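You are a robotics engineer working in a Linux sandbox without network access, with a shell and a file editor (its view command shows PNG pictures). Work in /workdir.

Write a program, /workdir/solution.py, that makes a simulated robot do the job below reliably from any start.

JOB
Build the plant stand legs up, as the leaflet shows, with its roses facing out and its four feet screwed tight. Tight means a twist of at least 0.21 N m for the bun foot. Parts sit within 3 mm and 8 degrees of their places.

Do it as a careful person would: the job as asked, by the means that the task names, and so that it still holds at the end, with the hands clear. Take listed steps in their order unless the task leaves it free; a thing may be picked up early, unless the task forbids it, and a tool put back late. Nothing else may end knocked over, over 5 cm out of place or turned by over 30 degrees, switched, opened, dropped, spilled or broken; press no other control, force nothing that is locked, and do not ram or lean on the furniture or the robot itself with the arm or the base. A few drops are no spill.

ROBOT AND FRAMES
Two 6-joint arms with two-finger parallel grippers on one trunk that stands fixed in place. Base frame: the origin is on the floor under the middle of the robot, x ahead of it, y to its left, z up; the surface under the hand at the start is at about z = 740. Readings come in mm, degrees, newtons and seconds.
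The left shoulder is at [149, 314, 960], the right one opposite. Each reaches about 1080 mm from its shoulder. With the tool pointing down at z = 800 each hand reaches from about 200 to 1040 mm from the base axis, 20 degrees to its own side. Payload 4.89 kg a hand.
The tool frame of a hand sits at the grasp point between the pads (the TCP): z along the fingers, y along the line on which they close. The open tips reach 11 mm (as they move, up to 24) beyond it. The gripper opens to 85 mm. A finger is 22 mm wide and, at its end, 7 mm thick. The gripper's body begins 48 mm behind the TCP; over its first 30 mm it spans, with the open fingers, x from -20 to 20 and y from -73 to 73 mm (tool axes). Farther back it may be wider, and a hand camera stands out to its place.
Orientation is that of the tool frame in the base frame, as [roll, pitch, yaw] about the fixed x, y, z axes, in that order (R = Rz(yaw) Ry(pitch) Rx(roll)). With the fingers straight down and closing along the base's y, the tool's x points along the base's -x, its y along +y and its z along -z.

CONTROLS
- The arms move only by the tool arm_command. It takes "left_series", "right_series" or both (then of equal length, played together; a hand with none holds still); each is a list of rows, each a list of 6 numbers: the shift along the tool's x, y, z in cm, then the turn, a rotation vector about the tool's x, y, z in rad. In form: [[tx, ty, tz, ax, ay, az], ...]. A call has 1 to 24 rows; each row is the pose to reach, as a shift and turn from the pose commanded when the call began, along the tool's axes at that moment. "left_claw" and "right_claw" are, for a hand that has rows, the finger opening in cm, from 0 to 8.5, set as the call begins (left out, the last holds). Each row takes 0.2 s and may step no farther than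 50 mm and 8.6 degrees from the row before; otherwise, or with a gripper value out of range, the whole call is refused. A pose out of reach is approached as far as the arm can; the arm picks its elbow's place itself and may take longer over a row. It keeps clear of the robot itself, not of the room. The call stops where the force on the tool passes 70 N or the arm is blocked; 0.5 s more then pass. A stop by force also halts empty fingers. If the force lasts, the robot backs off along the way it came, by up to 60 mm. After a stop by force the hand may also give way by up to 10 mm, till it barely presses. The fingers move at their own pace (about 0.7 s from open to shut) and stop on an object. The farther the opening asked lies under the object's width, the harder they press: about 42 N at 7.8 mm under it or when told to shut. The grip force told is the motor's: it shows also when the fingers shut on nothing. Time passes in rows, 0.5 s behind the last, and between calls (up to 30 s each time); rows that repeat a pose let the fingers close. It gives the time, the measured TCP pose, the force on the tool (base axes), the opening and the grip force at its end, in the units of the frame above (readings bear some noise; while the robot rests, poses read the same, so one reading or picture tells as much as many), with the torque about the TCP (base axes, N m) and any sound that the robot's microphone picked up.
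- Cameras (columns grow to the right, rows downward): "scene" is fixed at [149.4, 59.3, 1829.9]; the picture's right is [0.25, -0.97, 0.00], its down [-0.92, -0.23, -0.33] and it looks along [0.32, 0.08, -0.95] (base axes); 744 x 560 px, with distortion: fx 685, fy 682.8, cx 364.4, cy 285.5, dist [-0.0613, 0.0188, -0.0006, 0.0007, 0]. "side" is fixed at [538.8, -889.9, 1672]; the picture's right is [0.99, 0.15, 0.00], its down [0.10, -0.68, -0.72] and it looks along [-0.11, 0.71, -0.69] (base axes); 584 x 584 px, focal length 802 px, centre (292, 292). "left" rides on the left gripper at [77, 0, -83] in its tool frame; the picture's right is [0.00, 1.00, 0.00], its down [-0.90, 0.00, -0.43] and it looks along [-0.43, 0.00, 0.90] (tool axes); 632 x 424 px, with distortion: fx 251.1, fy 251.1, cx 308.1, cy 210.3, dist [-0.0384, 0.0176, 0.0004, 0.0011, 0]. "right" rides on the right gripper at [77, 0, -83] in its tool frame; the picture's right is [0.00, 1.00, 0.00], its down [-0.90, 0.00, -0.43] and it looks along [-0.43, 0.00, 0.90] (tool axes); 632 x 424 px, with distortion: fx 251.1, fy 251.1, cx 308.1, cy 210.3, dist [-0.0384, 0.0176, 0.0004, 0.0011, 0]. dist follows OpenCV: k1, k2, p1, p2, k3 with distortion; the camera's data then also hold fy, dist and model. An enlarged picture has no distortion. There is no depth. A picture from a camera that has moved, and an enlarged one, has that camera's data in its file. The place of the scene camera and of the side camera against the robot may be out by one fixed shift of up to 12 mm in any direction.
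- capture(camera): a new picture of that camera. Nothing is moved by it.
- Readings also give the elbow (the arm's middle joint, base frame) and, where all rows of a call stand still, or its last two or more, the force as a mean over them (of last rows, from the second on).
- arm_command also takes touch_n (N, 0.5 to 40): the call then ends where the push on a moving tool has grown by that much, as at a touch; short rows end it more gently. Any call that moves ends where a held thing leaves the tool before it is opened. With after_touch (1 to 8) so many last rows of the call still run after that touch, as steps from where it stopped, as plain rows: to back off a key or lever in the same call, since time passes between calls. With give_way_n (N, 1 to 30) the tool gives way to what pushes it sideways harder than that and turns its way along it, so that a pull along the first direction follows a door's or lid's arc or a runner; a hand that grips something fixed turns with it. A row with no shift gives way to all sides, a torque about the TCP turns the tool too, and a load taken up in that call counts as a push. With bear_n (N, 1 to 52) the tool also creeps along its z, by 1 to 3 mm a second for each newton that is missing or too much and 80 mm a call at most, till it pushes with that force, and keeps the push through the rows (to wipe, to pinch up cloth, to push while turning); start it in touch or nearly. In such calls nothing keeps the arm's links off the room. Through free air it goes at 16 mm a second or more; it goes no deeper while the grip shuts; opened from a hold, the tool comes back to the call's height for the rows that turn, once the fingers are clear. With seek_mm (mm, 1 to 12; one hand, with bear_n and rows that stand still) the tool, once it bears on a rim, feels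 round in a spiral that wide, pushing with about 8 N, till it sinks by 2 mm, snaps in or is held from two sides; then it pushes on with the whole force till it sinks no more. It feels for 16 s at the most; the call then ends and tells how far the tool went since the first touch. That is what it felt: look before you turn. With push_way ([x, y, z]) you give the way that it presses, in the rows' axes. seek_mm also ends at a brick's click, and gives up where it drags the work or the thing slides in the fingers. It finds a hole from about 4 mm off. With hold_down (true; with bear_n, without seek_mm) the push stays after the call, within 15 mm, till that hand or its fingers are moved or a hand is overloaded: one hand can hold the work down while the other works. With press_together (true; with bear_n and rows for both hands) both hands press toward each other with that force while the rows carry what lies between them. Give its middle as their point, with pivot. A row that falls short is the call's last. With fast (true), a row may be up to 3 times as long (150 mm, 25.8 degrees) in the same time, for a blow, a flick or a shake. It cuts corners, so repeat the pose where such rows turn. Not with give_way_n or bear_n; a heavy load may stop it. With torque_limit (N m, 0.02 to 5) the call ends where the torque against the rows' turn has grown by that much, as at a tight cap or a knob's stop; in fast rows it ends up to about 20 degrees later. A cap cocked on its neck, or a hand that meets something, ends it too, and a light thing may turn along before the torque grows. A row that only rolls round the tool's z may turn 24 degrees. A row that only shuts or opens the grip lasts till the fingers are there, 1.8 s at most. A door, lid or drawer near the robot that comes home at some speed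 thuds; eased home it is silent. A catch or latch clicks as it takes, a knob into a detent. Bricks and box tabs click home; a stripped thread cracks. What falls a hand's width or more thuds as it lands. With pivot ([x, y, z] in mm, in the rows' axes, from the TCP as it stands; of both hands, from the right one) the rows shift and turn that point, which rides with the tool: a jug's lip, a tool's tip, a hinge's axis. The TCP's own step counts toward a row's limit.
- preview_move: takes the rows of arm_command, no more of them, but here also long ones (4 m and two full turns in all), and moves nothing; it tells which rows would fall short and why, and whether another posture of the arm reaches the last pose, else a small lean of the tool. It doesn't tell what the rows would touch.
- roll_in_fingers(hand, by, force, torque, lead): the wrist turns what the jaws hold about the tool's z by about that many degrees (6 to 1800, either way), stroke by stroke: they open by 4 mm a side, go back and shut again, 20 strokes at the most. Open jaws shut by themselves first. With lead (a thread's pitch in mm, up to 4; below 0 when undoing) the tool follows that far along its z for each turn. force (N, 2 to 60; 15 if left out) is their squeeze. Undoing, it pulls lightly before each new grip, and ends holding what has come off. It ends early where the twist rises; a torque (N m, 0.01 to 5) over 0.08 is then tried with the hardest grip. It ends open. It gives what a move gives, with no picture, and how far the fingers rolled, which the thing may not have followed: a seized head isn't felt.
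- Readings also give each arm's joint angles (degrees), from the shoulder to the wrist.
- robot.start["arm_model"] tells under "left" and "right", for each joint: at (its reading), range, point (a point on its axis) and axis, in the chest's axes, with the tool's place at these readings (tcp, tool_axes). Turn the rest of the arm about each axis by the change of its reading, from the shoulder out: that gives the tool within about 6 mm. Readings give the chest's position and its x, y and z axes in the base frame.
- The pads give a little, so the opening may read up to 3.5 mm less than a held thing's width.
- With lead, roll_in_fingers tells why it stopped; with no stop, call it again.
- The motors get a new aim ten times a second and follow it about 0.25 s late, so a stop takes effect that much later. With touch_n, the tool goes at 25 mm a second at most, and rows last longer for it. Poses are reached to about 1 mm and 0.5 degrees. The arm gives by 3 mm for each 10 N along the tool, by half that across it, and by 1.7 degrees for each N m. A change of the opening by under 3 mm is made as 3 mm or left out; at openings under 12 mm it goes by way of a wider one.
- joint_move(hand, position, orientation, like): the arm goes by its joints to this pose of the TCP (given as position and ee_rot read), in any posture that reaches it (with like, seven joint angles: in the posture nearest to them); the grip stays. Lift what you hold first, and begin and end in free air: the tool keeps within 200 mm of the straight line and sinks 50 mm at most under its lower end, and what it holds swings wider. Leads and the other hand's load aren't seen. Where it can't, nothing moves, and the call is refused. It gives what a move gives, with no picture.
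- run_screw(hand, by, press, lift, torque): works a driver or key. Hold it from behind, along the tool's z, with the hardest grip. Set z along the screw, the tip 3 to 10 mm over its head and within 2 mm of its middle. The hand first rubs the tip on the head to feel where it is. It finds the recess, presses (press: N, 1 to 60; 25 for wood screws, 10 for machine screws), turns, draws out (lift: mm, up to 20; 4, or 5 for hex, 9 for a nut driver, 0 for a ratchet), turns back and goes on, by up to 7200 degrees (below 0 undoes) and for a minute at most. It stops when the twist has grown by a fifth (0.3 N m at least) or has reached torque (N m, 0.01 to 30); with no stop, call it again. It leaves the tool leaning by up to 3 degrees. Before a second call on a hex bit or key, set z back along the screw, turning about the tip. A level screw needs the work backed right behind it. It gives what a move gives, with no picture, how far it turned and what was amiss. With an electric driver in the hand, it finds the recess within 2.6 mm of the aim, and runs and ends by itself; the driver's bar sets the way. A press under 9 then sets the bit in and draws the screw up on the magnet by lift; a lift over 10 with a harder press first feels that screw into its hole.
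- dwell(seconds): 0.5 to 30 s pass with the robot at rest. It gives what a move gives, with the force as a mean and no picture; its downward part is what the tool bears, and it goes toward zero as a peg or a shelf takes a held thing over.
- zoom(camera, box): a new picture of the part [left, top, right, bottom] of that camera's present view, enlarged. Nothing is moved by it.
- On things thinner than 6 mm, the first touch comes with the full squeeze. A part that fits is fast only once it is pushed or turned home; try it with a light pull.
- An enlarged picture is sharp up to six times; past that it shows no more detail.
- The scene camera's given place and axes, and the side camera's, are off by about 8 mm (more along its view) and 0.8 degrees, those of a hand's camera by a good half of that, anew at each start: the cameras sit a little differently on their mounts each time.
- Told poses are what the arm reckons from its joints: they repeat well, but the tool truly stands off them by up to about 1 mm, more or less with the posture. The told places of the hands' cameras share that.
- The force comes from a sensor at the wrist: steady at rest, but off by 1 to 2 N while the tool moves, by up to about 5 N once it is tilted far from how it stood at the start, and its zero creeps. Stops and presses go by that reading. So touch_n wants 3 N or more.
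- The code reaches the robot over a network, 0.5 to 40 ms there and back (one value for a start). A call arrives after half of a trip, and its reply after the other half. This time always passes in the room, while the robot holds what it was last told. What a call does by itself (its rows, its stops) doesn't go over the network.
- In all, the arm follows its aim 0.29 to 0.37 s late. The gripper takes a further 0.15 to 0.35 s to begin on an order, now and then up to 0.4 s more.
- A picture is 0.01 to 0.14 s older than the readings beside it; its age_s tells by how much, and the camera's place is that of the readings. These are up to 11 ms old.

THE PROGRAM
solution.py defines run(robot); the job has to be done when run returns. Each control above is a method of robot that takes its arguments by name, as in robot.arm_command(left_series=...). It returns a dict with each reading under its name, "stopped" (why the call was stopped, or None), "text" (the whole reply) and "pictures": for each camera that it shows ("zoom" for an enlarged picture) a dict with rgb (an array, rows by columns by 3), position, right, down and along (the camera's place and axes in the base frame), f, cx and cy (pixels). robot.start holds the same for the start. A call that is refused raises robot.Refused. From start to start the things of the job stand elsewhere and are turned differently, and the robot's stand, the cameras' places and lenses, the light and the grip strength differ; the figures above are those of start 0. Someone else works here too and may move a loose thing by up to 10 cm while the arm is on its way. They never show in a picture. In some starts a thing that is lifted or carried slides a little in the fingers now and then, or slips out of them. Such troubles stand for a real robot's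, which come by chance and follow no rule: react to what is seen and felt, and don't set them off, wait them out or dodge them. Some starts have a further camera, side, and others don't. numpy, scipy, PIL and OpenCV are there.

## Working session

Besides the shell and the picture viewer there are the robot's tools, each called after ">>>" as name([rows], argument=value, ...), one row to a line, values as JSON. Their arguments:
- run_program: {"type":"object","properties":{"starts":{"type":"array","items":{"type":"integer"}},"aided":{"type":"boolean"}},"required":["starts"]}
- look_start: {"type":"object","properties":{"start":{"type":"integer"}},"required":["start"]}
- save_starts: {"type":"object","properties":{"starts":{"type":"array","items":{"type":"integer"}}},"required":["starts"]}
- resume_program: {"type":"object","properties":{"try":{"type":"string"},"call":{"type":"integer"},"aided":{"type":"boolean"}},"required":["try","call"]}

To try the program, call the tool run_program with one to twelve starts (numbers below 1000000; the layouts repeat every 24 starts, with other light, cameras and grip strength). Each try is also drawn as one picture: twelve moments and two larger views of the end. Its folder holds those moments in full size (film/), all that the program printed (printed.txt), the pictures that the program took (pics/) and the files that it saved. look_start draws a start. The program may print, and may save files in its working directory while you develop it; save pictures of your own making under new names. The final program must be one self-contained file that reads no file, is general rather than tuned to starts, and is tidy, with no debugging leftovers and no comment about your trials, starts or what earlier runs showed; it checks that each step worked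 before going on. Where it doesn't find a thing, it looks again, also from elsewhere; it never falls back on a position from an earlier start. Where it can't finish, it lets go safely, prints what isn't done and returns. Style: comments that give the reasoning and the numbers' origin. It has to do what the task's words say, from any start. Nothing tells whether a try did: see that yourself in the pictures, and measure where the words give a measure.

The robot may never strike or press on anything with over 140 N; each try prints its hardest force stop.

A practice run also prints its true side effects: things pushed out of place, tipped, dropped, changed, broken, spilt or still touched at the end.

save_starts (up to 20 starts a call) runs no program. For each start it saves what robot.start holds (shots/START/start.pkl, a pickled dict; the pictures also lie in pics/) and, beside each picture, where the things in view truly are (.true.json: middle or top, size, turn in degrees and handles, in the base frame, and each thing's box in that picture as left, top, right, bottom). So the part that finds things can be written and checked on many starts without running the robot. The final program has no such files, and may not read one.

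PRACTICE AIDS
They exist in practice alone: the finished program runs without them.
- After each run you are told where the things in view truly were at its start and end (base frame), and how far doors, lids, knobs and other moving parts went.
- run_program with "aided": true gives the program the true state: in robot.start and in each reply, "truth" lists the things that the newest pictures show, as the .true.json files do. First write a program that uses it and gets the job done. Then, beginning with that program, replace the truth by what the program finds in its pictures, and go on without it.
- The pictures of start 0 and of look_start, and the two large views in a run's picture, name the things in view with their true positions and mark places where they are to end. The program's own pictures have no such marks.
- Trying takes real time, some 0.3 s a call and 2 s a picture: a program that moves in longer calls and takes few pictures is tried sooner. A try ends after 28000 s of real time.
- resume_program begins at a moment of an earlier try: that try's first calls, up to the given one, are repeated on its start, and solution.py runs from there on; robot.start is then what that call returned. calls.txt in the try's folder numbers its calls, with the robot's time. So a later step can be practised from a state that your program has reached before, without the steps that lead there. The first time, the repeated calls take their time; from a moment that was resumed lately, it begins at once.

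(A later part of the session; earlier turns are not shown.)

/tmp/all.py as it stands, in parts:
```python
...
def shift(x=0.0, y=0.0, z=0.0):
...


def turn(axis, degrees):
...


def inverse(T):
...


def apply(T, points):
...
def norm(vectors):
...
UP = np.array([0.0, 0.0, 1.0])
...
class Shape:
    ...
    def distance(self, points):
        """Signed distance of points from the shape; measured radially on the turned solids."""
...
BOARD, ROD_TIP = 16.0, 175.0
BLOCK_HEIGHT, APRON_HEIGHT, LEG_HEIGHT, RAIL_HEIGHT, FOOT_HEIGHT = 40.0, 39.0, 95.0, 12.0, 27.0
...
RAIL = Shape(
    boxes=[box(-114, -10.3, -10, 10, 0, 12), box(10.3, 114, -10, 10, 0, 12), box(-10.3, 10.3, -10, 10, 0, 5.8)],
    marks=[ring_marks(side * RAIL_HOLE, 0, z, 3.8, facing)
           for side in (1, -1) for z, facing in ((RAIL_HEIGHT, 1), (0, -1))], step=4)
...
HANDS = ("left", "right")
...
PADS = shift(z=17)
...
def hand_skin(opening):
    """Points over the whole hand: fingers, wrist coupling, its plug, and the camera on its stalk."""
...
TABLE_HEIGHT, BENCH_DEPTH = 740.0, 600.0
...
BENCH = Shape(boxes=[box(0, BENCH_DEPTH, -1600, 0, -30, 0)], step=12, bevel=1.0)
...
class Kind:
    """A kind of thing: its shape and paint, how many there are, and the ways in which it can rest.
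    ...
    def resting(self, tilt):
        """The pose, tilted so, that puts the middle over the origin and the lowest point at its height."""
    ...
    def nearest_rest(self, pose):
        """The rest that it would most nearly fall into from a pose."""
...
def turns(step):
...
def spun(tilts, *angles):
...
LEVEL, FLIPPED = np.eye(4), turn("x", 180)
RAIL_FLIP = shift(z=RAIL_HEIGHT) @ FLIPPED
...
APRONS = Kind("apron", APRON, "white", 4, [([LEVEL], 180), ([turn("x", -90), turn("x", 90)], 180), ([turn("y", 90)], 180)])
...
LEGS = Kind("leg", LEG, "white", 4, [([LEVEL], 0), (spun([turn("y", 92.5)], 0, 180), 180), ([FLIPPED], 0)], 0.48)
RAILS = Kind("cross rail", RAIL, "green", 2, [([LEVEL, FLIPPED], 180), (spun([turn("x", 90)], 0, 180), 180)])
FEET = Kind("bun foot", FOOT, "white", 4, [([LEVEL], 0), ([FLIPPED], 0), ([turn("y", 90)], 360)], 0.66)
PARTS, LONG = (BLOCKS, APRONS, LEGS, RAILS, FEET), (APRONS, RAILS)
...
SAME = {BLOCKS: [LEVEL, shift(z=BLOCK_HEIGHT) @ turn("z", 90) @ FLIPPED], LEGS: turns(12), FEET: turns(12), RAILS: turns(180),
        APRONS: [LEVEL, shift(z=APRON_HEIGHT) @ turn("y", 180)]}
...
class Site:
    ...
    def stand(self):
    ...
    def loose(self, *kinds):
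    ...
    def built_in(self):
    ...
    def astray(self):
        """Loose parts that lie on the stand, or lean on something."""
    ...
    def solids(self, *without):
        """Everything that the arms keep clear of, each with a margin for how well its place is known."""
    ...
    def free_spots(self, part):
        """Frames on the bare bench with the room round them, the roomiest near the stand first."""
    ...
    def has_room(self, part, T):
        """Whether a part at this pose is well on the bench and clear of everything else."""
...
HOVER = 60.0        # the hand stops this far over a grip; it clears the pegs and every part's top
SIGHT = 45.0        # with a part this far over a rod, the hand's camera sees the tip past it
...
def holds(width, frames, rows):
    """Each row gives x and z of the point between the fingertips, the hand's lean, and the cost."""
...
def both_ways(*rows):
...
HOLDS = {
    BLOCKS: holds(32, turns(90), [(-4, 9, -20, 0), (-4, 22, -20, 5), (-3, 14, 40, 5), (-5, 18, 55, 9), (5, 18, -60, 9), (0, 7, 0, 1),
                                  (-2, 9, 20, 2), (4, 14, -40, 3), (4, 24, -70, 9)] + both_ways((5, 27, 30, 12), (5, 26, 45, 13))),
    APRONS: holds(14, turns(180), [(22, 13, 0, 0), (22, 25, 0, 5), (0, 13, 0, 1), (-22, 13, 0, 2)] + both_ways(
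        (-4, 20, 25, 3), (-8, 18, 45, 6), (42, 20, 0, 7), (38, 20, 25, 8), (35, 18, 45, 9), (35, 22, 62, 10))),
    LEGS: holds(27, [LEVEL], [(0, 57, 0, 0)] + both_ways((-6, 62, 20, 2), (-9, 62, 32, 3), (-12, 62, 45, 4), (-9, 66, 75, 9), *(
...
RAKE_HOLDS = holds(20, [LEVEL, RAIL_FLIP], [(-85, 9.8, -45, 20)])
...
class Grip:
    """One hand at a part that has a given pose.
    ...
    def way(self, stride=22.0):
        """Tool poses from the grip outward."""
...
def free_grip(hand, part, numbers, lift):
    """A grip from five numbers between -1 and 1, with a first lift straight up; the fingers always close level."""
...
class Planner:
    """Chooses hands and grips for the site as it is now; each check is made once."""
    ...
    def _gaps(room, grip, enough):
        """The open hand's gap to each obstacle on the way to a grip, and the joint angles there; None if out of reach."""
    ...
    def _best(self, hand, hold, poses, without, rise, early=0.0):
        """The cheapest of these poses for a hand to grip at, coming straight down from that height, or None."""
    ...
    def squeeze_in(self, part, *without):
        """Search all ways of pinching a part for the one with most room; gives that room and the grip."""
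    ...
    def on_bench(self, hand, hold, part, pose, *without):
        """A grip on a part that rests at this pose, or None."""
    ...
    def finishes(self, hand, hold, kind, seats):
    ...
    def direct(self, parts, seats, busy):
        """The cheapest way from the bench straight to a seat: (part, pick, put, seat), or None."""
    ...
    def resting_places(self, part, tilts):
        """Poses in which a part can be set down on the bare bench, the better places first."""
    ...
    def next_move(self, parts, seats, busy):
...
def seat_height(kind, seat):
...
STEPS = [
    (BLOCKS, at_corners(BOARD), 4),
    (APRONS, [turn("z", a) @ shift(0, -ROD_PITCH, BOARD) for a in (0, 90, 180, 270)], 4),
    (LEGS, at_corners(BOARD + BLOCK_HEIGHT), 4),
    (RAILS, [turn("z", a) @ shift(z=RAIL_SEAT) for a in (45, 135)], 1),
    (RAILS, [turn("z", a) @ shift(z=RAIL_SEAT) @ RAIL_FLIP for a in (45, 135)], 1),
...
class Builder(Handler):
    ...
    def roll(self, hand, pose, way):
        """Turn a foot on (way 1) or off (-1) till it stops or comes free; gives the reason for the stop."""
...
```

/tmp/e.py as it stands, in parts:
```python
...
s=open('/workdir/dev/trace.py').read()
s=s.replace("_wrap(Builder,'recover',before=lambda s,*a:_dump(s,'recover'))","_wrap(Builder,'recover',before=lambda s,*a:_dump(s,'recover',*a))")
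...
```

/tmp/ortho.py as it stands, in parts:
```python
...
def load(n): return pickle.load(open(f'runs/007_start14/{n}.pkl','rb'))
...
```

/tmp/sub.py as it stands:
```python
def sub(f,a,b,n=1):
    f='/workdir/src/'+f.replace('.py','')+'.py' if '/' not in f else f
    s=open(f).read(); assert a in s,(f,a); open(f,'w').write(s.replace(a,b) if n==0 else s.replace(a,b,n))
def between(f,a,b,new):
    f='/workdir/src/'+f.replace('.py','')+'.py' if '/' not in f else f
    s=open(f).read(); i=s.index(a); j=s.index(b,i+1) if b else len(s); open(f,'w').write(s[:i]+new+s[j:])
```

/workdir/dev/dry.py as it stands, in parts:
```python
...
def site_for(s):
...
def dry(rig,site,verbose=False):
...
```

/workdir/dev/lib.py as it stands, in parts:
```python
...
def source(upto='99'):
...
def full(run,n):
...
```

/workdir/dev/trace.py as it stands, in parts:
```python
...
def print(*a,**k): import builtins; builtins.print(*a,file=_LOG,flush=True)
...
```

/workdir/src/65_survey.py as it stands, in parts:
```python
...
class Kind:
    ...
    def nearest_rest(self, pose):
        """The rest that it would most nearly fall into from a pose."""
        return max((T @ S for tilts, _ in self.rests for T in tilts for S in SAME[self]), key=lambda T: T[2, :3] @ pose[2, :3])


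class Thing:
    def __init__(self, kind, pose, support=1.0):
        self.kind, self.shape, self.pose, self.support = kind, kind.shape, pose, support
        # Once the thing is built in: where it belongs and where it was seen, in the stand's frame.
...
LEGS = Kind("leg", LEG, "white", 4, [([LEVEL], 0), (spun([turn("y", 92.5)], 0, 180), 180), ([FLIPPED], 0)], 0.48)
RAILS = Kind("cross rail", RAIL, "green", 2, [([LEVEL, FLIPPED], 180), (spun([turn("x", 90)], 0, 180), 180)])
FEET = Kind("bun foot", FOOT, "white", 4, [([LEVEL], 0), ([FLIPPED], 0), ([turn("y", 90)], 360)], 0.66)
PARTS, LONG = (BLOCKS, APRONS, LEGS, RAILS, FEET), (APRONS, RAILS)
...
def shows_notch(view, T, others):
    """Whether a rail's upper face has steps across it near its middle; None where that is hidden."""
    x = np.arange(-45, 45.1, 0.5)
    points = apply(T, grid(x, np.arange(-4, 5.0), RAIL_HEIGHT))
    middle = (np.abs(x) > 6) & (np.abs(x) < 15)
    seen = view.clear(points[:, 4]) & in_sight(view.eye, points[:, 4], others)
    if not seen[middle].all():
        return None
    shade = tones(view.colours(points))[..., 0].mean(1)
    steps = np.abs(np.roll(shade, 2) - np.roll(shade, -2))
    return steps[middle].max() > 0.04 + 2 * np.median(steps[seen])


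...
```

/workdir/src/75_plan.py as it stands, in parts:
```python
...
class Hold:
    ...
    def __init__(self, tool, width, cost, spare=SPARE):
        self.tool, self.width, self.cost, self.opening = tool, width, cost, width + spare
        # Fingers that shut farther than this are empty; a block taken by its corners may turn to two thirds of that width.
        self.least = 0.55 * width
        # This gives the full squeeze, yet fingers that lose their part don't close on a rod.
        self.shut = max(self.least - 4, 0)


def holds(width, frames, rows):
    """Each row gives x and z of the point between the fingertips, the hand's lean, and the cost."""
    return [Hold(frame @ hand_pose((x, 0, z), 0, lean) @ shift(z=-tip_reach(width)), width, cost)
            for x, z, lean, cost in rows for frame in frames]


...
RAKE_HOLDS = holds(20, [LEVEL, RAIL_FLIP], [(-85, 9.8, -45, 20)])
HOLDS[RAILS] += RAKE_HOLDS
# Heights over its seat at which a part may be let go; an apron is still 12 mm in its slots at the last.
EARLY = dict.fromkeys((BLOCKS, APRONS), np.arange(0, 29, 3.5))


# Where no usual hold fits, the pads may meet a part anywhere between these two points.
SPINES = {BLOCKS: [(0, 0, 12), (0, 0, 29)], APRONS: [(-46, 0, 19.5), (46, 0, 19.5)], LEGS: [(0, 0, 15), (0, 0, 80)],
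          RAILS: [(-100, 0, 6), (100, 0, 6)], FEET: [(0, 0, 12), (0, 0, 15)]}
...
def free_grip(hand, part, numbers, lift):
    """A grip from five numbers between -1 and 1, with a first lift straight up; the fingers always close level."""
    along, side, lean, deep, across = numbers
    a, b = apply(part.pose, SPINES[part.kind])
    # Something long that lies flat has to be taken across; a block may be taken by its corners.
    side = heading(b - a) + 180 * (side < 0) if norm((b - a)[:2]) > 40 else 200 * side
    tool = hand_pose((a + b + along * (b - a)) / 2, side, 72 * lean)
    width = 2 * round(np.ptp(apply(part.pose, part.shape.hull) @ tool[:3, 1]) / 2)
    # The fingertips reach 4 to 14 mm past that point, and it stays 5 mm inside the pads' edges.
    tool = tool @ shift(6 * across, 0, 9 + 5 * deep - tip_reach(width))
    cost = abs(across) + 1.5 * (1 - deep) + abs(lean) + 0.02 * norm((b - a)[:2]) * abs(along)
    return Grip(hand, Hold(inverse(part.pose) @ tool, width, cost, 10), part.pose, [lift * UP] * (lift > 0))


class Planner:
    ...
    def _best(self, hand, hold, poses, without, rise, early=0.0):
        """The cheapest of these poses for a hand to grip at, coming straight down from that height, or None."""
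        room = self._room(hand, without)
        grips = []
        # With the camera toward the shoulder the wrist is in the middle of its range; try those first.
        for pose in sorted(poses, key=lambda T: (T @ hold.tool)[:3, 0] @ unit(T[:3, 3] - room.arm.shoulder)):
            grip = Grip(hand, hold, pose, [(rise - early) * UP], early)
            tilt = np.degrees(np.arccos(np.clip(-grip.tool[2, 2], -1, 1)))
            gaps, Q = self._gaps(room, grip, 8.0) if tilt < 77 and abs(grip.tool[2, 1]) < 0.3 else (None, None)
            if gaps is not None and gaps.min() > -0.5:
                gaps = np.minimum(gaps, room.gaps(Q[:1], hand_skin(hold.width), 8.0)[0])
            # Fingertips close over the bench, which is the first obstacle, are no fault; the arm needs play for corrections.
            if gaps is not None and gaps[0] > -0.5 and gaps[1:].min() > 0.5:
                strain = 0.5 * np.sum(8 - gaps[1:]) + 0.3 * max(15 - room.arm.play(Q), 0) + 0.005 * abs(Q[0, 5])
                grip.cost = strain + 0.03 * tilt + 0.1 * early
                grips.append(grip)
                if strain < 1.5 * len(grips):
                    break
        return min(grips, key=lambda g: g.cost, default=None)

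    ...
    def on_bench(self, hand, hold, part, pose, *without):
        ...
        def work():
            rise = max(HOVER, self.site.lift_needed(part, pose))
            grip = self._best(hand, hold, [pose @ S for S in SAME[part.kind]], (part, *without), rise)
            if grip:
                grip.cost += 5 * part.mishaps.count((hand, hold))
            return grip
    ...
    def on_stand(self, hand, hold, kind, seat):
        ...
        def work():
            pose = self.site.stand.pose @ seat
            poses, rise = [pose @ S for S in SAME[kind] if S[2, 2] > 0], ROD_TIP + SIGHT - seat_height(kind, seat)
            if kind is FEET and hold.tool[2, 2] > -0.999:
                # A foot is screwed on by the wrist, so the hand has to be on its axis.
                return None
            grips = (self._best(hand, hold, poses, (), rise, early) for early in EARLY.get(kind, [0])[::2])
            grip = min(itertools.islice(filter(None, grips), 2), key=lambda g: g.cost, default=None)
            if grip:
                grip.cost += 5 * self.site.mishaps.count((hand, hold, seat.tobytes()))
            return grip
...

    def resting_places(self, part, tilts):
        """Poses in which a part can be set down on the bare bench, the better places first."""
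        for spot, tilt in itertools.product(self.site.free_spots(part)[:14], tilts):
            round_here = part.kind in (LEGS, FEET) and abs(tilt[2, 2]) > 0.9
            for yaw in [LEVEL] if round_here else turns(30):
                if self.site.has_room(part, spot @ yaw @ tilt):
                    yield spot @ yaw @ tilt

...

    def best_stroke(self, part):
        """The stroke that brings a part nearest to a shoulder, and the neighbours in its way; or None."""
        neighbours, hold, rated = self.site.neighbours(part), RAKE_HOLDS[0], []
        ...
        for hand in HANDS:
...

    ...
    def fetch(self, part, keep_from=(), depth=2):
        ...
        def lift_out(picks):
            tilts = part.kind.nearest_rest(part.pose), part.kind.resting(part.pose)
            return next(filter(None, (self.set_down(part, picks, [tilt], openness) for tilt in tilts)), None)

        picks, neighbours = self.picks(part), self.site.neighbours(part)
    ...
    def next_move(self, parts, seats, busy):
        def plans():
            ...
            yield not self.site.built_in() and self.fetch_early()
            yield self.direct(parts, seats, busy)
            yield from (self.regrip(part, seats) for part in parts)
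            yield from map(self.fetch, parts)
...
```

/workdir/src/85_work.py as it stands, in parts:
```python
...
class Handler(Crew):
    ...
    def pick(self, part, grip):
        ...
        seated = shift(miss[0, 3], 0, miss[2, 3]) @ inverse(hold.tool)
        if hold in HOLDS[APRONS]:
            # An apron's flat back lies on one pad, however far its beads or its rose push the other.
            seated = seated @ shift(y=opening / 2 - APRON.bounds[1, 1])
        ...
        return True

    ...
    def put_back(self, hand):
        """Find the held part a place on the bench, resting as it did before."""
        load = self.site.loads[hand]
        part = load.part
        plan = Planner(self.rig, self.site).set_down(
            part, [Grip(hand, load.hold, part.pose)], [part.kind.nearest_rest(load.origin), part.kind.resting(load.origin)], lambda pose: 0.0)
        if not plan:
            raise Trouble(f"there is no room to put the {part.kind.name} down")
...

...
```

```bash
cd /workdir && cat src/50_rig.py; sed -n 1,100p src/40_arm.py
```

```text
# ---------------------------------------------------------------- commanding the robot

class Trouble(Exception):
    """A step did not go as planned."""


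class BadHold(Trouble):
    """Only the way in which a part sits in the fingers is amiss."""


class Stuck(BadHold):
    """Held as it is, a part doesn't go onto its seat."""


class Dropped(Trouble):
    """A part has left the fingers."""


class Rig:
    """The robot's controls, with the last readings, each hand's commanded pose and the Load that it carries."""

    def __init__(self, robot):
        self.robot, self.reading, self.loads = robot, dict(robot.start), {}
        self.arms = {hand: Arm(hand, robot.start) for hand in HANDS}
        self.aim = {hand: self.pose(hand) for hand in HANDS}
        self.mounts = {camera: np.eye(4) for camera in HANDS + ("scene",)}
        self.lenses = {hand: View(hand, robot.start["pictures"][hand], self.mounts) for hand in HANDS}
        self.lenses["scene"] = self._view("scene", robot.start["pictures"]["scene"])
        # Where each hand's camera is told to sit in the tool frame.
        self.seats = {hand: inverse(self.aim[hand]) @ self.lenses[hand].told for hand in HANDS}

    def pose(self, hand):
        T = shift(*self.reading[hand + "_position"])
        T[:3, :3] = Rotation.from_euler("xyz", self.reading[hand + "_ee_rot"], degrees=True).as_matrix()
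        return T

    def joints(self, hand):
        # The third of the seven angles belongs to a joint that this arm doesn't have.
        return np.delete(self.reading[hand + "_joint angles"], 2)

    def opening(self, hand):
        return self.reading[hand + "_opening"]

    def force(self, hand):
        return np.array(self.reading[hand + "_ft_force"])

    def balls(self, hand):
        return self.arms[hand].place(self.joints(hand))[1][0]

    def call(self, control, **arguments):
        try:
            reply = getattr(self.robot, control)(**arguments)
        except self.robot.Refused as refusal:
            raise Trouble(f"the robot refused a move: {refusal}") from refusal
        self.reading.update(reply)
        for hand, load in list(self.loads.items()):
            load.part.pose = self.pose(hand) @ load.seated
            if "left the tool" in (reply["stopped"] or "") or self.opening(hand) < load.hold.least:
                self.aim[hand], load.part.lost = self.pose(hand), True
                del self.loads[hand]
                raise Dropped(f"the {load.part.kind.name} has slipped out of the fingers")
        return reply

    def torque(self, hand):
        """The torque about the TCP at rest; single readings scatter by 0.03 N m."""
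        return np.mean([self.call("dwell", seconds=0.5)[hand + "_torque"] for _ in range(3)], 0)

    def _rows(self, hand, poses):
        return {hand + "_series": [(to_twist(inverse(self.aim[hand]) @ T) / [10, 10, 10, 1, 1, 1]).tolist() for T in poses]}

    def play(self, hand, poses, opening=None, **options):
        """Pass through tool poses; gives the reason for a stop, or None."""
        if opening is not None:
            options[hand + "_claw"] = float(opening) / 10
        # A call takes 24 rows; 21 rows of 8 degrees keep its rotation vectors under half a turn.
        for first in range(0, len(poses), 21):
            rows = poses[first:first + 21]
            stopped = self.call("arm_command", **self._rows(hand, rows), **options)["stopped"]
            # The arm follows its aim to about 1 mm; after a stop or a larger miss, go on from where it is.
            miss, twist = apart(rows[-1], self.pose(hand))
            self.aim[hand] = self.pose(hand) if stopped or miss > 2.5 or twist > 1.5 else rows[-1]
            if stopped:
                return stopped
            if miss > 8 or twist > 5:
                return "fell short"
        return None

    def bear_down(self, hand, force, steps, **options):
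        """Push straight down with a force while the tool goes through these sideways steps."""
        poses = [shift(*step) @ self.aim[hand] for step in steps]
        self.call("arm_command", **self._rows(hand, poses), bear_n=force, push_way=(-self.aim[hand][2, :3]).tolist(), **options)
        self.aim[hand] = self.pose(hand)

    def glide(self, hand, goal, stride=25.0, **options):
        """Move the tool in a straight line; gives the reason for a stop, or None."""
        return self.play(hand, straight(self.aim[hand], goal, stride), **options)

    def grip(self, hand, opening):
        """Open or shut the fingers and wait for them; gives the opening reached."""
        self.play(hand, [self.aim[hand]], opening)
        for _ in range(4):
            before = self.opening(hand)
            self.play(hand, [self.aim[hand]])
            if abs(self.opening(hand) - before) < 0.5:
                break
        return self.opening(hand)

    def follow(self, hand, way, goal, opening=None):
        """Go through a list of joint angles and end at the pose that the last of them stands for."""
        Q = np.vstack([np.linspace(a, b, int(np.abs(b - a).max() * 2) + 2) for a, b in zip(way, way[1:])])
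        poses = self.arms[hand].place(Q)[0]
        # Rows of at most 38 mm and 7.5 degrees, and a short first and last one for a soft start and stop.
        steps = np.array([apart(A, B) for A, B in zip(poses, poses[1:])])
        progress = np.r_[0, np.cumsum(np.maximum((steps / [34, 6.5]).max(1), np.abs(np.diff(Q, axis=0)).max(1) / 8))]
        n = int(progress[-1]) + 1
        marks = (np.arange(n) + 0.5) / n * progress[-1]
        rows = [poses[k] for k in np.searchsorted(progress, marks)]
        stopped = self.play(hand, rows + [goal], opening)
        if stopped:
            raise Trouble(f"the {hand} arm stopped on its way: {stopped}")

    def lens(self, camera, tool=None):
        """The camera's whole view, without a new picture; a hand's camera as it is with the tool there."""
        view = self.lenses[camera]
        if camera in HANDS:
            view.told = (self.pose(camera) if tool is None else tool) @ self.seats[camera]
        return view

    def look(self, camera, points=None):
        """A new picture: the whole view, or enlarged so that it just holds these points."""
        if points is None:
            picture = self.robot.capture(camera=camera)["pictures"][camera]
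        else:
            lens = self.lens(camera)
            size = np.array(lens.rgb.shape[1::-1], float)
            uv = np.clip(lens.project(points), 0, size)
            # Pictures gain no detail beyond six times.
            half = size / 2 * np.clip((np.ptp(uv, axis=0) / size).max(), 1 / 6, 1)
            middle = np.clip((uv.min(0) + uv.max(0)) / 2, half, size - half)
            picture = self._zoom(camera, middle - half, middle + half)
        return self._view(camera, picture)

    def _view(self, camera, picture):
        """A picture's view, with the parts of the robot that are in the way marked."""
        view = View(camera, picture, self.mounts)
        if camera in HANDS:
            view.tool = view.told @ inverse(self.seats[camera])
            view.cover_fingers(self.opening(camera), 1.5)
        else:
            for ball in np.vstack([self.balls(hand) for hand in HANDS]):
                view.cover(ball[:3] + ring_marks(0, 0, 0, ball[3] + 12, 1, 12)[:, :3] @ view.pose[:3, :3].T)
        return view

    def _zoom(self, camera, low, high):
        return self.robot.zoom(camera=camera, box=np.r_[low, high].tolist())["pictures"]["zoom"]

    def mosaic(self, points):
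        """One large scene picture with pixels of 0.7 mm, pieced together from enlarged ones that cover these points."""
        lens = self.lens("scene")
        zoom = np.median(lens.pixel(points)) / 0.7
        size = np.array(lens.rgb.shape[1::-1], float)
        uv = lens.project(points[lens.shows(points, 0)])
        low, high = np.maximum(uv.min(0) - 10, 0), np.minimum(uv.max(0) + 10, size)
        tile = size / zoom
        counts = np.ceil((high - low) / (tile - 8)).astype(int)
        canvas = None
        for corner in itertools.product(*(np.linspace(a, b, n) for a, b, n in zip(low, high - tile, counts))):
            corner = np.clip(corner, 0, size - tile)
            if not np.any(np.all((uv > corner) & (uv < corner + tile), 1)):
                continue
            piece = self._zoom("scene", corner, corner + tile)
            if canvas is None:
                # Enlarged pictures share the camera's axes, so they differ only by scale and shift.
                centre = (lens.centre - low + 12) * zoom
                canvas = dict(piece, f=lens.focal[0] * zoom, cx=centre[0], cy=centre[1])
                canvas["open"] = np.zeros(((high - low + 24) * zoom).astype(int)[::-1], np.uint8)
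                canvas["rgb"] = np.zeros(canvas["open"].shape + (3,), np.uint8)
            scale = canvas["f"] / piece["f"]
            offset = centre - 0.5 - scale * (np.array([piece["cx"], piece["cy"]]) - 0.5)
            for layer, content in (("rgb", piece["rgb"]), ("open", np.ones(piece["rgb"].shape[:2], np.uint8))):
                cv2.warpAffine(np.ascontiguousarray(content), np.c_[scale * np.eye(2), offset], canvas["open"].shape[::-1],
                               canvas[layer], cv2.INTER_LINEAR, cv2.BORDER_TRANSPARENT)
        canvas["open"] = cv2.erode(canvas["open"], np.ones((9, 9), np.uint8))
        return self._view("scene", canvas)

# ---------------------------------------------------------------- the arms and their room

HANDS = ("left", "right")
# The beam that carries the arms, and the mast behind it.
TRUNK = Shape(hidden=[box(-140, 165, -555, 555, 700, 800), box(-160, 60, -110, 110, 800, 2000)])
# A part that tips in the fingers turns about the patch where the pads' ends press on it.
PADS = shift(z=17)


def tip_reach(opening):
    """How far the fingertips lie beyond the TCP: each finger swings on a 57 mm link."""
    return np.sqrt(57.0 ** 2 - (opening / 2 - 5) ** 2) - 32.3


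def finger_boxes(opening):
    """Both fingers with their links, and the palm, in the tool frame; measured with the other hand's camera."""
    h, tip = opening / 2, tip_reach(opening)
    elbow = 64.5 + 0.13 * opening
    finger = [box(-11, 11, h, h + 7.5, tip - 38, tip), box(-9, 9, h, h + 14, tip - 45, tip - 6.5),
              box(-15, 15, h + 2, h + 34, tip - 62, tip - 44), box(-19.5, 19.5, h / 2 + 4, h + 12, -90, tip - 52),
              box(-15, 15, h + 15, (h + 34 + elbow) / 2, -80, tip - 58), box(-15, 15, 40, elbow, -98, tip - 76)]
    return finger + [np.sort(b * [1, -1, 1], 0) for b in finger] + [box(-20, 20, -42, 42, -105, -56), box(-3, 3, -42, 42, -56, -48)]


@functools.cache
def hand_skin(opening):
    """Points over the whole hand: fingers, wrist coupling, its plug, and the camera on its stalk."""
    palm, plug = box(-20, 20, -42, 42, -56, -48), box(-57, -33, -18, 18, -126, -84)
    camera = [box(36, 53, -6, 6, -130, -107), box(53, 70, -6, 6, -122, -104), box(64, 102, -13, 13, -120, -84)]
    return Shape(hidden=finger_boxes(opening) + [palm, plug] + camera, turned=[(0, 0, [(-165, 38), (-101, 38)])]).skin(6)


class Arm:
    """A six-joint arm whose right one mirrors the left; lengths come from the robot's own arm model."""

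    def __init__(self, hand, start):
        model = start["arm_model"][hand]
        self.mirror = np.array([1.0, 1.0 if hand == "left" else -1.0, 1.0])
        points = np.array(model["point"]) * self.mirror
        self.base = points[0] + np.array(start["chest position"]) * self.mirror
        sideways = np.array(model["axis"][1]) * self.mirror
        sideways *= -np.sign(sideways @ (points[1] - points[0]))
        self.offsets = (points - points[0]) @ sideways
        flat = points - np.outer(self.offsets, sideways)
        self.upper, self.fore = norm(flat[3] - flat[1]), norm(flat[4] - flat[3])
        self.wrist = abs((points[6] - points[5]) @ (np.array(model["axis"][5]) * self.mirror))
        self.tool = abs((np.array(model["tcp"]) - model["point"][5]) @ np.array(model["axis"][6]))
        self.shoulder = self.base * self.mirror
        # No fingertip gets farther from the shoulder than this.
        self.reach = np.hypot(self.upper + self.fore + np.hypot(self.wrist, self.tool), self.offsets[5]) + 30
        # Stay off the joints' ends, the stretched elbow and the wrist's two singular angles.
        self.limits = np.delete(np.array(model["range"]), 2, 0) + [6, -6]
        self.limits[2, 0], self.limits[4] = 10, (20, 160)

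    def solve(self, T):
        """Joint angles (elbow up) for a tool pose, or None."""
        x, z, tcp = T[:3, 0] * self.mirror, T[:3, 2] * self.mirror, T[:3, 3] * self.mirror
        centre = tcp - self.tool * z - self.base
        radius = np.hypot(*centre[:2])
        if radius < 1.4 * abs(self.offsets[5]):
            return None
        swing = np.arctan2(centre[1], centre[0]) - np.arcsin(self.offsets[5] / radius)
        ahead, side = np.array([[np.cos(swing), np.sin(swing), 0], [-np.sin(swing), np.cos(swing), 0]])
        pitch = np.arctan2(-z @ ahead, -z[2])
        link = np.cos(pitch) * ahead - [0, 0, np.sin(pitch)]
        end = centre - self.wrist * link
        r, h = end @ ahead, end[2]
        cos = (r * r + h * h - self.upper ** 2 - self.fore ** 2) / (2 * self.upper * self.fore)
        if abs(cos) > 1:
            return None
        bend = np.arccos(cos)
        lift = np.arctan2(r, h) - np.arctan2(self.fore * np.sin(bend), self.upper + self.fore * cos)
        roll = np.arctan2(np.cross(link, x) @ z, -link @ x)
        q = np.degrees([-swing, lift, bend, lift + bend - pitch, np.arccos(np.clip(-z @ side, -1, 1)), roll])
        return q if np.all((q >= self.limits[:, 0]) & (q <= self.limits[:, 1])) else None

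    def play(self, Q):
        """How far the joints are from their limits, at the least."""
        return np.minimum(Q - self.limits[:, 0], self.limits[:, 1] - Q).min()

    def place(self, Q, skin=np.zeros((1, 3))):
        """Tool poses for rows of joint angles, and balls (x, y, z, radius) that cover the links and a skin's far ends."""
        swing, lift, bend, dip, fold, roll = np.radians(np.atleast_2d(Q)).T[:, :, None]
        up = np.array([0, 0, 1.0])
        ahead = np.cos(swing) * [1, 0, 0] - np.sin(swing) * [0, 1, 0]
        side = np.cross(up, ahead)
        elbow = self.base + self.upper * (np.sin(lift) * ahead + np.cos(lift) * up)
        end = elbow + self.fore * (np.sin(lift + bend) * ahead + np.cos(lift + bend) * up)
        pitch = lift + bend - dip
        link = np.cos(pitch) * ahead - np.sin(pitch) * up
        z = -np.sin(fold) * (np.sin(pitch) * ahead + np.cos(pitch) * up) - np.cos(fold) * side
        x = -np.cos(roll) * link + np.sin(roll) * np.cross(z, link)
        knee = end + self.offsets[5] * side
        centre = knee + self.wrist * link
        tcp = centre + self.tool * z
        outer, inner = self.offsets[1] * side, self.offsets[3] * side
        base = self.base + 0 * side
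        # Tubes and joint housings from the shoulder out, the radii 3 mm up for the dips between balls; then the hand.
        # Touched against a wall, the forearm proves as thick as its elbow all along, and 12 mm longer than it looks.
```

```bash
cd /workdir && tail -25 runs/034_start54/log.txt | cut -c1-220; tail -20 runs/034_start54/printed.txt | cut -c1-200; ls runs/034_start54/state* | tail -3
```

```text
1673 c783    fit RAIL 0.00 [0. 0. 0. 0. 0. 0.]
1673 c783    fit RAIL 0.37 [-2.   3.9 -0.  -0.   0.   0.8]
1673 c783    fit RAIL 0.46 [-0.8  4.4 -0.  -0.   0.  -0.9]
1674 c783 NOTE askew at [757. 425. 741.] 5 [('cross rail', 0.41, array([726., 361., 904.]), 58, array([-0., -1., -1.]), 180)]
1674 c783 survey missing {} clutter 3 top[79] lea[62] boa[72] rac[54] blo[] apr[] leg[] rai[40] foo[100, 92, 89, 92]
1, 1)] * 5, strategy="randtobest1bin", popsize=30, maxiter=40, tol=0,
              ~~~~~~~~~~~~~~~~~~~~~~^^^^^^^^^^^^^^^^^^^^^^^^^^^^^^^^^^^^^^^^^^^^^^^^^^^^^^^^^^^^^^^^^^^^^^^^^^^^^^^^
                                     recombination=0.9, polish=False, seed=int(self.rig.reading["time"])).x
                                     ^^^^^^^^^^^^^^^^^^^^^^^^^^^^^^^^^^^^^^^^^^^^^^^^^^^^^^^^^^^^^^^^^^^^
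    return fun(*args, **kwargs)
    ret = solver.solve()
    self._calculate_population_energies(
    ~~~~~~~~~~~~~~~~~~~~~~~~~~~~~~~~~~~^
        self.population[self.feasible]))
        ^^^^^^^^^^^^^^^^^^^^^^^^^^^^^^^
    raise RuntimeError(
    ...<2 lines>...
    ) from e
RuntimeError: The map-like callable must be of the form f(func, iterable), returning a sequence of numbers the same length as 'iterable'

1674 c783 end cpu 218
runs/034_start54/state0719.pkl
runs/034_start54/state0758.pkl
runs/034_start54/state0783.pkl
```

```bash
cd /workdir && cat > /tmp/c54.py <<'E'
import sys; sys.path.insert(0,'/workdir/dev')
from lib import *
b,n,then=full('034_start54',783); site=b.site; rig=b.rig
import traceback
P=Planner(rig,site)
part=site.astray()[0]; print(part.kind.name,(inverse(site.stand.pose)@part.pose).round(2))
for k in range(300):
    x=np.random.uniform(-1,1,5)
    try:
        g=free_grip('left',part,x,0); hand_skin(g.hold.opening)
    except Exception: traceback.print_exc(); print(x); break
try: print(P.squeeze_in(part))
except Exception: traceback.print_exc()
E
python3 /tmp/c54.py 2>&1 | cut -c1-200 | head -40
```

```text
Traceback (most recent call last):
  File "all", line 1847, in fault
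  File "all", line 1789, in free_grip
TypeError: can't multiply sequence by non-int of type 'numpy.bool'

The above exception was the direct cause of the following exception:

Traceback (most recent call last):
  File "/tmp/c54.py", line 12, in <module>
    try: print(P.squeeze_in(part))
               ~~~~~~~~~~~~^^^^^^
  File "all", line 1857, in squeeze_in
RuntimeError: The map-like callable must be of the form f(func, iterable), returning a sequence of numbers the same length as 'iterable'
cross rail [[ -0.7   -0.37  -0.61   3.87]
 [  0.71  -0.37  -0.6    3.48]
 [ -0.01  -0.85   0.53 159.74]
 [  0.     0.     0.     1.  ]]
```

```bash
cd /workdir && git status >/dev/null 2>&1; mkdir -p bak && cp -r src bak/src_034 && cat > /tmp/e1.py <<'E'
import sys; sys.path.insert(0,'/tmp')
from sub import *
sub('65_survey','''    steps = np.abs(np.roll(shade, 2) - np.roll(shade, -2))
    return steps[middle].max() > 0.04 + 2 * np.median(steps[seen])
''','''    # A notch's edges are sharp and give 0.5 or more; those of a shadow are soft and give next to nothing.
    slope = np.roll(shade, 2) - np.roll(shade, -2)
    steps = np.abs(slope - (np.roll(slope, 6) + np.roll(slope, -6)) / 2)
    return steps[middle].max() > 0.15 + 2 * np.median(steps[seen])
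''')
sub('65_survey','''        return max((T @ S for tilts, _ in self.rests for T in tilts for S in SAME[self]), key=lambda T: T[2, :3] @ pose[2, :3])
''','''        return max((T @ S for tilts, _ in self.rests for T in tilts for S in SAME[self]), key=lambda T: T[2, :3] @ pose[2, :3])

    def rests_from(self, pose):
        """How to set it down from a pose, the better ways first: as usual, as it would fall, or just as it is."""
        return self.rests[0][0] + [self.nearest_rest(pose), self.resting(pose)]
''')
sub('65_survey','''RAILS = Kind("cross rail", RAIL, "green", 2, [([LEVEL, FLIPPED], 180), (spun([turn("x", 90)], 0, 180), 180)])
''','''RAILS = Kind("cross rail", RAIL, "green", 2, [([LEVEL, FLIPPED], 180)] + [(spun([turn(axis, 90)], 0, 180), 180) for axis in "xy"])
''')
sub('75_plan','''        self.shut = max(self.least - 4, 0)
''','''        self.shut = max(self.least - 4, 0)

    def suits(self, kind, pose):
        """The poses, all alike to a part at this one, at which the hand comes from above and takes it near its top."""
        top = apply(pose, kind.shape.hull)[:, 2].max()
        poses = [(pose @ S, pose @ S @ self.tool @ PADS) for S in SAME[kind]]
        return [T for T, pads in poses if pads[2, 2] < -0.225 and abs(pads[2, 1]) < 0.3 and top - pads[2, 3] < HOVER - 4]
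''')
sub('75_plan','''HOLDS[RAILS] += RAKE_HOLDS
''','''HOLDS[RAILS] += RAKE_HOLDS
# An apron or a rail that lies the wrong way is stood on end, and laid down again with a grip from another side.
ON_END = both_ways((85, 9.8, 45, 12), (85, 6.6, 25, 14))
HOLDS[RAILS] += holds(20, [LEVEL, RAIL_FLIP], ON_END) + holds(12, [shift(0, 10, 6) @ turn("x", 90)], ON_END + both_ways((28, 2.5, 0, 2)))
HOLDS[APRONS] += holds(39, [shift(0, 6 * side, 19.5) @ turn("x", 90 * side) for side in (1, -1)],
                       [(0, 2.5, 0, 1)] + both_ways((30, 9.8, 45, 6), (30, 6.6, 25, 8)))
''')
sub('75_plan','''[lift * UP] * (lift > 0))''','''[lift * UP] if lift else [])''')
sub('75_plan','''            gaps, Q = self._gaps(room, grip, 8.0) if tilt < 77 and abs(grip.tool[2, 1]) < 0.3 else (None, None)
''','''            gaps, Q = self._gaps(room, grip, 8.0)
''')
sub('75_plan','''            grip = self._best(hand, hold, [pose @ S for S in SAME[part.kind]], (part, *without), rise)
''','''            grip = self._best(hand, hold, hold.suits(part.kind, pose), (part, *without), rise)
''')
sub('75_plan','''            poses, rise = [pose @ S for S in SAME[kind] if S[2, 2] > 0], ROD_TIP + SIGHT - seat_height(kind, seat)
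''','''            poses, rise = [T for T in hold.suits(kind, pose) if T[2, 2] * pose[2, 2] > 0], ROD_TIP + SIGHT - seat_height(kind, seat)
''')
between('75_plan','    def resting_places(','    def best_stroke','''    def resting_places(self, part, tilt):
        """Poses in which a part can be set down on the bare bench, the better places first."""
        round_here = part.kind in (LEGS, FEET) and abs(tilt[2, 2]) > 0.9
        for spot, yaw in itertools.product(self.site.free_spots(part)[:14], [LEVEL] if round_here else turns(30)):
            if self.site.has_room(part, spot @ yaw @ tilt):
                yield spot @ yaw @ tilt

    def set_down(self, part, picks, tilts, useful):
        """A way to a place on the bench at which `useful` gives a cost: (part, pick, put, None), or None.

        The first of the tilts for which there is a way is taken.
        """
        for tilt in tilts:
            suited, plans = [pick for pick in picks if pick.hold.suits(part.kind, tilt)][:6], []
            for pose in self.resting_places(part, tilt) if suited else ():
                ways = ((pick, self.on_bench(pick.hand, pick.hold, part, pose)) for pick in suited)
                pick, put = next((way for way in ways if way[1]), (None, None))
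                cost = pick.hold.cost + pick.cost + put.cost + useful(pose) if put else np.inf
                if cost < np.inf:
                    plans.append((cost, (part, pick, put, None)))
                if len(plans) == 8:
                    break
            if plans:
                return min(plans, key=lambda plan: plan[0])[1]
        return None

    def regrip(self, part, seats):
        """A move after which the part can go straight to a seat; else one that turns it halfway to that."""
        def cheapest(options):
            options = sorted(options, key=lambda option: option[0])
            return lambda pose: next((cost + grip.cost for cost, hand, hold in options
                                      for grip in [self.on_bench(hand, hold, part, pose)] if grip), np.inf)

        kind, picks = part.kind, self.picks(part)
        if not picks:
            return None
        upright = kind.resting(seats[0])
        options = [(hold.cost, hand, hold) for hold in HOLDS[kind] if hold.suits(kind, upright) for hand in HANDS]
        righting = cheapest(options)
        finishing = cheapest((cost + put[0].cost, hand, hold) for cost, hand, hold in options
                             for put in [self.finishes(hand, hold, kind, seats)] if put)
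        if any(pick.hold.suits(kind, upright) for pick in picks):
            return self.set_down(part, picks, [upright, kind.resting(part.pose)], finishing)
        halfway = [tilts[0] for tilts, _ in kind.rests if abs(tilts[0][2, 0]) > 0.9]
        return self.set_down(part, picks, [kind.resting(part.pose)] + halfway, righting)

''')
sub('75_plan','''            tilts = part.kind.nearest_rest(part.pose), part.kind.resting(part.pose)
            return next(filter(None, (self.set_down(part, picks, [tilt], openness) for tilt in tilts)), None)
''','''            return self.set_down(part, picks, part.kind.rests_from(part.pose), openness)
''')
sub('75_plan','''            yield self.direct(parts, seats, busy)
''','''            # What stands on end doesn't stand safely, so it is laid down first.
            yield from (self.regrip(part, seats) for part in parts if part.kind in LONG and abs(part.pose[2, 0]) > 0.9)
            yield self.direct(parts, seats, busy)
''')
sub('85_work','''        if hold in HOLDS[APRONS]:
''','''        if hold in HOLDS[APRONS] and hold.width < APRON_HEIGHT:
''')
sub('85_work','''        """Find the held part a place on the bench, resting as it did before."""''','''        """Find the held part a place on the bench."""''')
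sub('85_work','''        plan = Planner(self.rig, self.site).set_down(
            part, [Grip(hand, load.hold, part.pose)], [part.kind.nearest_rest(load.origin), part.kind.resting(load.origin)], lambda pose: 0.0)
''','''        plan = Planner(self.rig, self.site).set_down(
            part, [Grip(hand, load.hold, part.pose)], part.kind.rests_from(load.origin), lambda pose: 0.0)
''')
E
python3 /tmp/e1.py && cat dev/dry.py | head -70; grep -n "def hand_pose" -A8 src/*.py
```

```text
"""dry.py [layouts]  plans the whole job offline"""
import sys; sys.path.insert(0,'/workdir/dev'); sys.path.insert(0,'/tmp')
from lib import *
def site_for(s):
    f=f'/workdir/sites/{s}.pkl'
    if not os.path.exists(f):
        runs=[d for p in ('022','021','016') for d in glob.glob(f'/workdir/runs/{p}_start{s}')]
        if runs: b=state(runs[0].split('/')[-1]+'/'); rig,site=b.rig,b.site
        else:
            rig,v,m=load_mosaic(s); b=find_bench(v); st=find_top(m,b)
            tr=[t for t in truth(s) if t['name']=='stand top'][0]
            y=heading(st.pose[:3,0]); y+=wrap(tr['yaw']-y,90)
            T=shift(*tr['centre'][:2],740)@turn('z',y); rig.mounts['scene']=inverse(m.told)@T@inverse(st.pose)@m.pose; st.pose=T
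            b=find_bench(v); b=fit([v],BENCH,b,lying_freedom(3,.3),4,frame=b@shift(300,-400))[0]
            site=Site(b,rig.loads); site.things=[st]; site.doubt=0
            top=site.take_in(m,False); site.clutter=find_clutter(top); site.seen=top.seen
        os.makedirs('/workdir/sites',exist_ok=True)
        pickle.dump(dict(bench=site.bench,seen=site.seen,mounts=rig.mounts,clutter=[(c[0].boxes,c[1],c[2]) for c in site.clutter],things=[(t.kind.name,t.pose,None,t.support) for t in site.things],reading={k:v for k,v in rig.reading.items() if k not in('pictures',)}),open(f,'wb'))
    d=pickle.load(open(f,'rb')); rig=rig_for(s,d['reading']); rig.mounts.update(d['mounts'])
    site=Site(d["bench"],rig.loads); site.doubt=0; site.seen=d['seen']; site.clutter=[(Shape(hidden=b),T,m) for b,T,m in d['clutter']]
    K={k.name:k for k in (TOP,PEGS,RACKS,SHEET)+PARTS}
    site.things=[Thing(K[n],T,sup) for n,T,_,sup in d['things']]
    return rig,site
def tilt(T): return round(np.degrees(np.arccos(np.clip(-T[2,2],-1,1)))*np.sign(T[2,0]+1e-9))
def dry(rig,site,verbose=False):
    busy='left'; out=[]; t0=time.time(); fails=[]
    for kind,seats,n in STEPS:
        seats=[x for x in seats if not any(t.kind is kind and abs(t.seat[:3,0]@x[:3,0])>.9 and kind is RAILS for t in site.built_in())]
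        tries=0
        while n and tries<12:
            tries+=1; t=time.time()
            if not site.loose(kind): out.append('NONE '+kind.name); break
            plan=Planner(rig,site).next_move(site.loose(kind),seats,busy)
            if not plan:
                p=site.loose(kind)[0]; out.append('FAIL %s %s'%(kind.name,apply(inverse(site.bench),p.middle).round()[:2])); fails.append((p,p.pose,[(t,t.pose) for t in site.things]))
                part,seat=p,seats[0]; part.pose=site.stand.pose@seat
            else:
                part,pick,put,seat=plan; busy=pick.hand
                if verbose or part.kind is RAILS and seat is None or seat is None and (pick.hold not in HOLDS[part.kind] or part.kind is not FEET) or pick.cost+pick.hold.cost>9 or time.time()-t>3: out.append("%s%s%s%d(%.0f,%.0f%s)%s"%("T"*(pick.hold not in HOLDS[part.kind])+"*"*(seat is None),part.kind.name.split()[-1][0].upper(),busy[0],tilt(pick.tool),pick.cost,put.cost,'e%d'%put.early if put.early else '', ' %.0fs'%(time.time()-t) if time.time()-t>3 else ''))
                if isinstance(put,Stroke): out.append('RAKE%s'%np.round(put.style).tolist()); put.part.pose=shift(*put.pull*(1-12/norm(put.pull)))@put.part.pose
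                else: part.pose=put.pose
            if seat is not None:
                part.seat=part.place=seat; seats=[x for x in seats if x is not seat]; n-=1
        if n and tries>=12: out.append('LOOP '+kind.name)
    return ' '.join(out)+' T=%.0f'%(time.time()-t0),fails
def one(s):
    rig,site=site_for(s); m={k.name:n for k,n in site.missing().items() if n}
    return f'{s} {m or ""} {dry(rig,site)[0]}'
if __name__=='__main__':
    import multiprocessing as mp
    with mp.Pool(2) as p:
        for l in p.imap(one,[int(a) for a in sys.argv[1:]] or range(24)): print(l,flush=True)
src/10_geom.py:78:def hand_pose(point, side, lean=0.0):
src/10_geom.py-79-    """Fingers down at a point, the camera on the heading `side`, the hand leaning toward the camera."""
src/10_geom.py-80-    return shift(*point) @ turn("z", side) @ turn("y", lean) @ turn("x", 180)
src/10_geom.py-81-
```

```bash
cd /workdir && python3 - <<'E'
import sys; sys.path.insert(0,'/tmp')
from sub import *
sub('75_plan','top - pads[2, 3] < HOVER - 4','top - pads[2, 3] < HOVER + 5')
E
cat > dev/tumble.py <<'E'
"""tumble.py KIND N  drop the last part of a step somewhere on the bench; plan until it is seated"""
import sys; sys.path.insert(0,'/workdir/dev')
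import dry
G=dry.source.__globals__; globals().update({k:v for k,v in G.items() if not k.startswith('__')})
def scene(step,seed):
    rng=np.random.default_rng(seed); rig,site=dry.site_for(seed%24)
    for k,(kind,seats,n) in enumerate(STEPS[:step+1]):
        for j in range(n-(k==step) if kind is not RAILS else int(k<step)):
            c=site.loose(kind)
            part=c[0] if kind is not RAILS else max(c,key=lambda t:t.pose[2,2])
            seat=seats[j]; part.seat=part.place=seat; part.pose=site.stand.pose@seat
    kind,seats,n=STEPS[step]
    seats=[s for s in seats if not any(t.kind is kind and t.seat[:3,0]@s[:3,0]>.9 for t in site.built_in())]
    part=max(site.loose(kind),key=lambda t:t.pose[2,2]*seats[0][2,2])
    tilts=[T for ts,_ in kind.rests for T in ts if T[2,2]*seats[0][2,2]<.9 and not(kind in LONG and abs(T[2,0])>.9)]
    for _ in range(500):
        a=rng.uniform(0,2*np.pi); r=rng.uniform(110,260)
        T=shift(*site.stand.pose[:2,3]+r*np.array([np.cos(a),np.sin(a)]),site.bench[2,3])@turn('z',rng.uniform(0,360))@tilts[rng.integers(len(tilts))]
        p=apply(T,kind.skin); u=apply(inverse(site.bench),p)
        if u[:,0].min()>10 and u[:,0].max()<BENCH_DEPTH and u[:,1].max()<0 and min(s.distance(apply(inverse(U),p)).min() for s,U,_ in site.solids(part) if s is not BENCH)>1: break
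    part.pose=T
    return rig,site,part,seats
def name(T): return 'end' if abs(T[2,0])>.9 else 'side' if abs(T[2,1])>.9 else 'up' if T[2,2]>.9 else 'down' if T[2,2]<-.9 else 'ask'
def one(a):
    step,seed=a; rig,site,part,seats=scene(step,seed); kind=part.kind; t=time.time()
    out=[name(part.pose),str(apply(inverse(site.bench),part.middle)[:2].round())]
    for k in range(8):
        plan=Planner(rig,site).next_move(site.loose(kind),seats,None)
        if not plan: out.append('FAIL'); break
        p,pick,put,seat=plan
        out.append('%s%s%s%d>%d(%.0f)'%('' if p is part else p.kind.name.split()[-1],'T'*(pick.hold not in HOLDS[p.kind]),pick.hand[0],dry.tilt(pick.tool),dry.tilt(put.tool),pick.cost+put.cost))
        if seat is not None: break
        if isinstance(put,Stroke): out.append('RAKE'); put.part.pose=shift(*put.pull*(1-12/norm(put.pull)))@put.part.pose
        else: p.pose=put.pose; out.append(name(p.pose))
    else: out.append('LOOP')
    return '%d/%d '%a+' '.join(out)+' T=%.0f'%(time.time()-t)
if __name__=='__main__':
    import multiprocessing as mp
    with mp.Pool(2) as p:
        for l in p.imap(one,[(int(s),k) for s in sys.argv[1].split(',') for k in range(*map(int,sys.argv[2:]))]): print(l,flush=True)
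E
OMP_NUM_THREADS=1 timeout 560 python3 dev/tumble.py 1,3,4 12
```

```text
1/0 side [  85. -479.] r-45>45(7) end r65>-25(5) up l0>0(7) T=8
1/1 side [  53. -618.] r45>-45(3) end r45>-45(3) up r0>0(4) T=8
1/2 side [ 194. -246.] Tr10>10(1) side r0>0(1) side r25>-65(6) end r65>-25(3) up r0>0(3) T=35
1/3 side [ 182. -201.] Tr0>0(1) side r-25>65(7) end r-45>45(3) up r0>0(3) T=38
1/4 side [  91. -393.] l25>-65(4) end r-45>45(4) up l0>0(3) T=9
1/5 side [  78. -405.] l45>-45(3) end l-65>25(4) up l0>0(4) T=9
1/6 side [  76. -430.] l45>-45(4) end l45>-45(3) up l0>0(4) T=9
1/7 side [  96. -405.] r45>-45(3) end r-45>45(3) up r0>0(3) T=8
1/8 side [ 281. -300.] Tl0>0(0) side r45>-45(3) end r-65>25(3) up l0>0(3) T=78
1/9 side [ 135. -350.] railr0>0(0) down railr45>-65(1) RAKE r45>-45(5) end r45>-45(3) up r0>0(3) T=125
1/10 side [ 323. -430.] r0>0(2) side r45>-45(3) end r65>-25(3) up r0>0(3) T=10
1/11 side [  91. -356.] r-25>65(8) end r-65>25(3) up l0>0(3) T=8
3/0 side [ 364. -584.] railr25>-65(4) end railr65>-25(4) up raill0>0(0) T=4
3/1 side [  53. -618.] railr25>-65(3) end railr65>-25(4) up railr0>0(0) T=3
3/2 down [  58. -502.] railr-25>65(4) end railr65>-25(3) up railr0>0(0) T=4
3/3 side [ 100. -221.] railr25>-65(3) end railr45>-45(3) up railr0>0(0) T=3
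3/4 side [  91. -393.] railr25>-65(3) end raill45>-45(3) up raill0>0(0) T=4
3/5 down [  78. -405.] railr-25>65(4) end railr45>-45(3) up raill0>0(0) T=4
3/6 side [ 364. -414.] railr-25>65(3) end raill65>-25(4) up raill0>0(0) T=4
3/7 down [  96. -405.] railr25>-65(4) end railr65>-25(4) up railr0>0(0) T=4
3/8 side [ 336. -408.] railr-25>65(3) end railr45>-45(3) up railr0>0(0) T=5
3/9 side [ 135. -350.] railr25>-65(3) end railr65>-25(5) up railr0>0(0) T=4
3/10 down [ 324. -436.] r-45>45(4) end r45>-45(3) up r0>0(0) T=3
3/11 side [  91. -356.] railr25>-65(4) end raill65>-25(5) up raill0>0(0) T=4
4/0 side [ 364. -584.] l-25>65(4) end r-65>25(4) down l0>0(2) T=2
4/1 side [  53. -618.] r-45>45(3) end r65>-25(3) down r0>0(2) T=3
4/2 up [  58. -502.] r25>-65(3) end r45>-45(3) down r0>0(2) T=3
4/3 side [ 100. -221.] r0>0(1) side r-45>45(4) end r-65>25(3) down r0>0(2) T=5
4/4 side [  91. -393.] l25>-65(3) end l45>-45(3) down l0>0(2) T=4
4/5 up [  78. -405.] r-25>65(4) end r45>-45(3) down l0>0(2) T=4
4/6 side [ 364. -414.] l25>-65(6) end l65>-25(4) down l0>0(2) T=3
4/7 up [  96. -405.] r25>-65(4) end r65>-25(3) down r0>0(1) T=4
4/8 side [ 336. -408.] l0>0(3) side l-45>45(3) end r-65>25(3) down r0>0(1) T=5
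4/9 side [ 135. -350.] r25>-65(5) end r65>-25(3) down r0>0(1) T=3
4/10 up [ 324. -436.] r-45>45(4) end r65>-25(3) down r0>0(2) T=3
4/11 side [  91. -356.] l25>-65(3) end r-65>25(4) down l0>0(2) T=3
```

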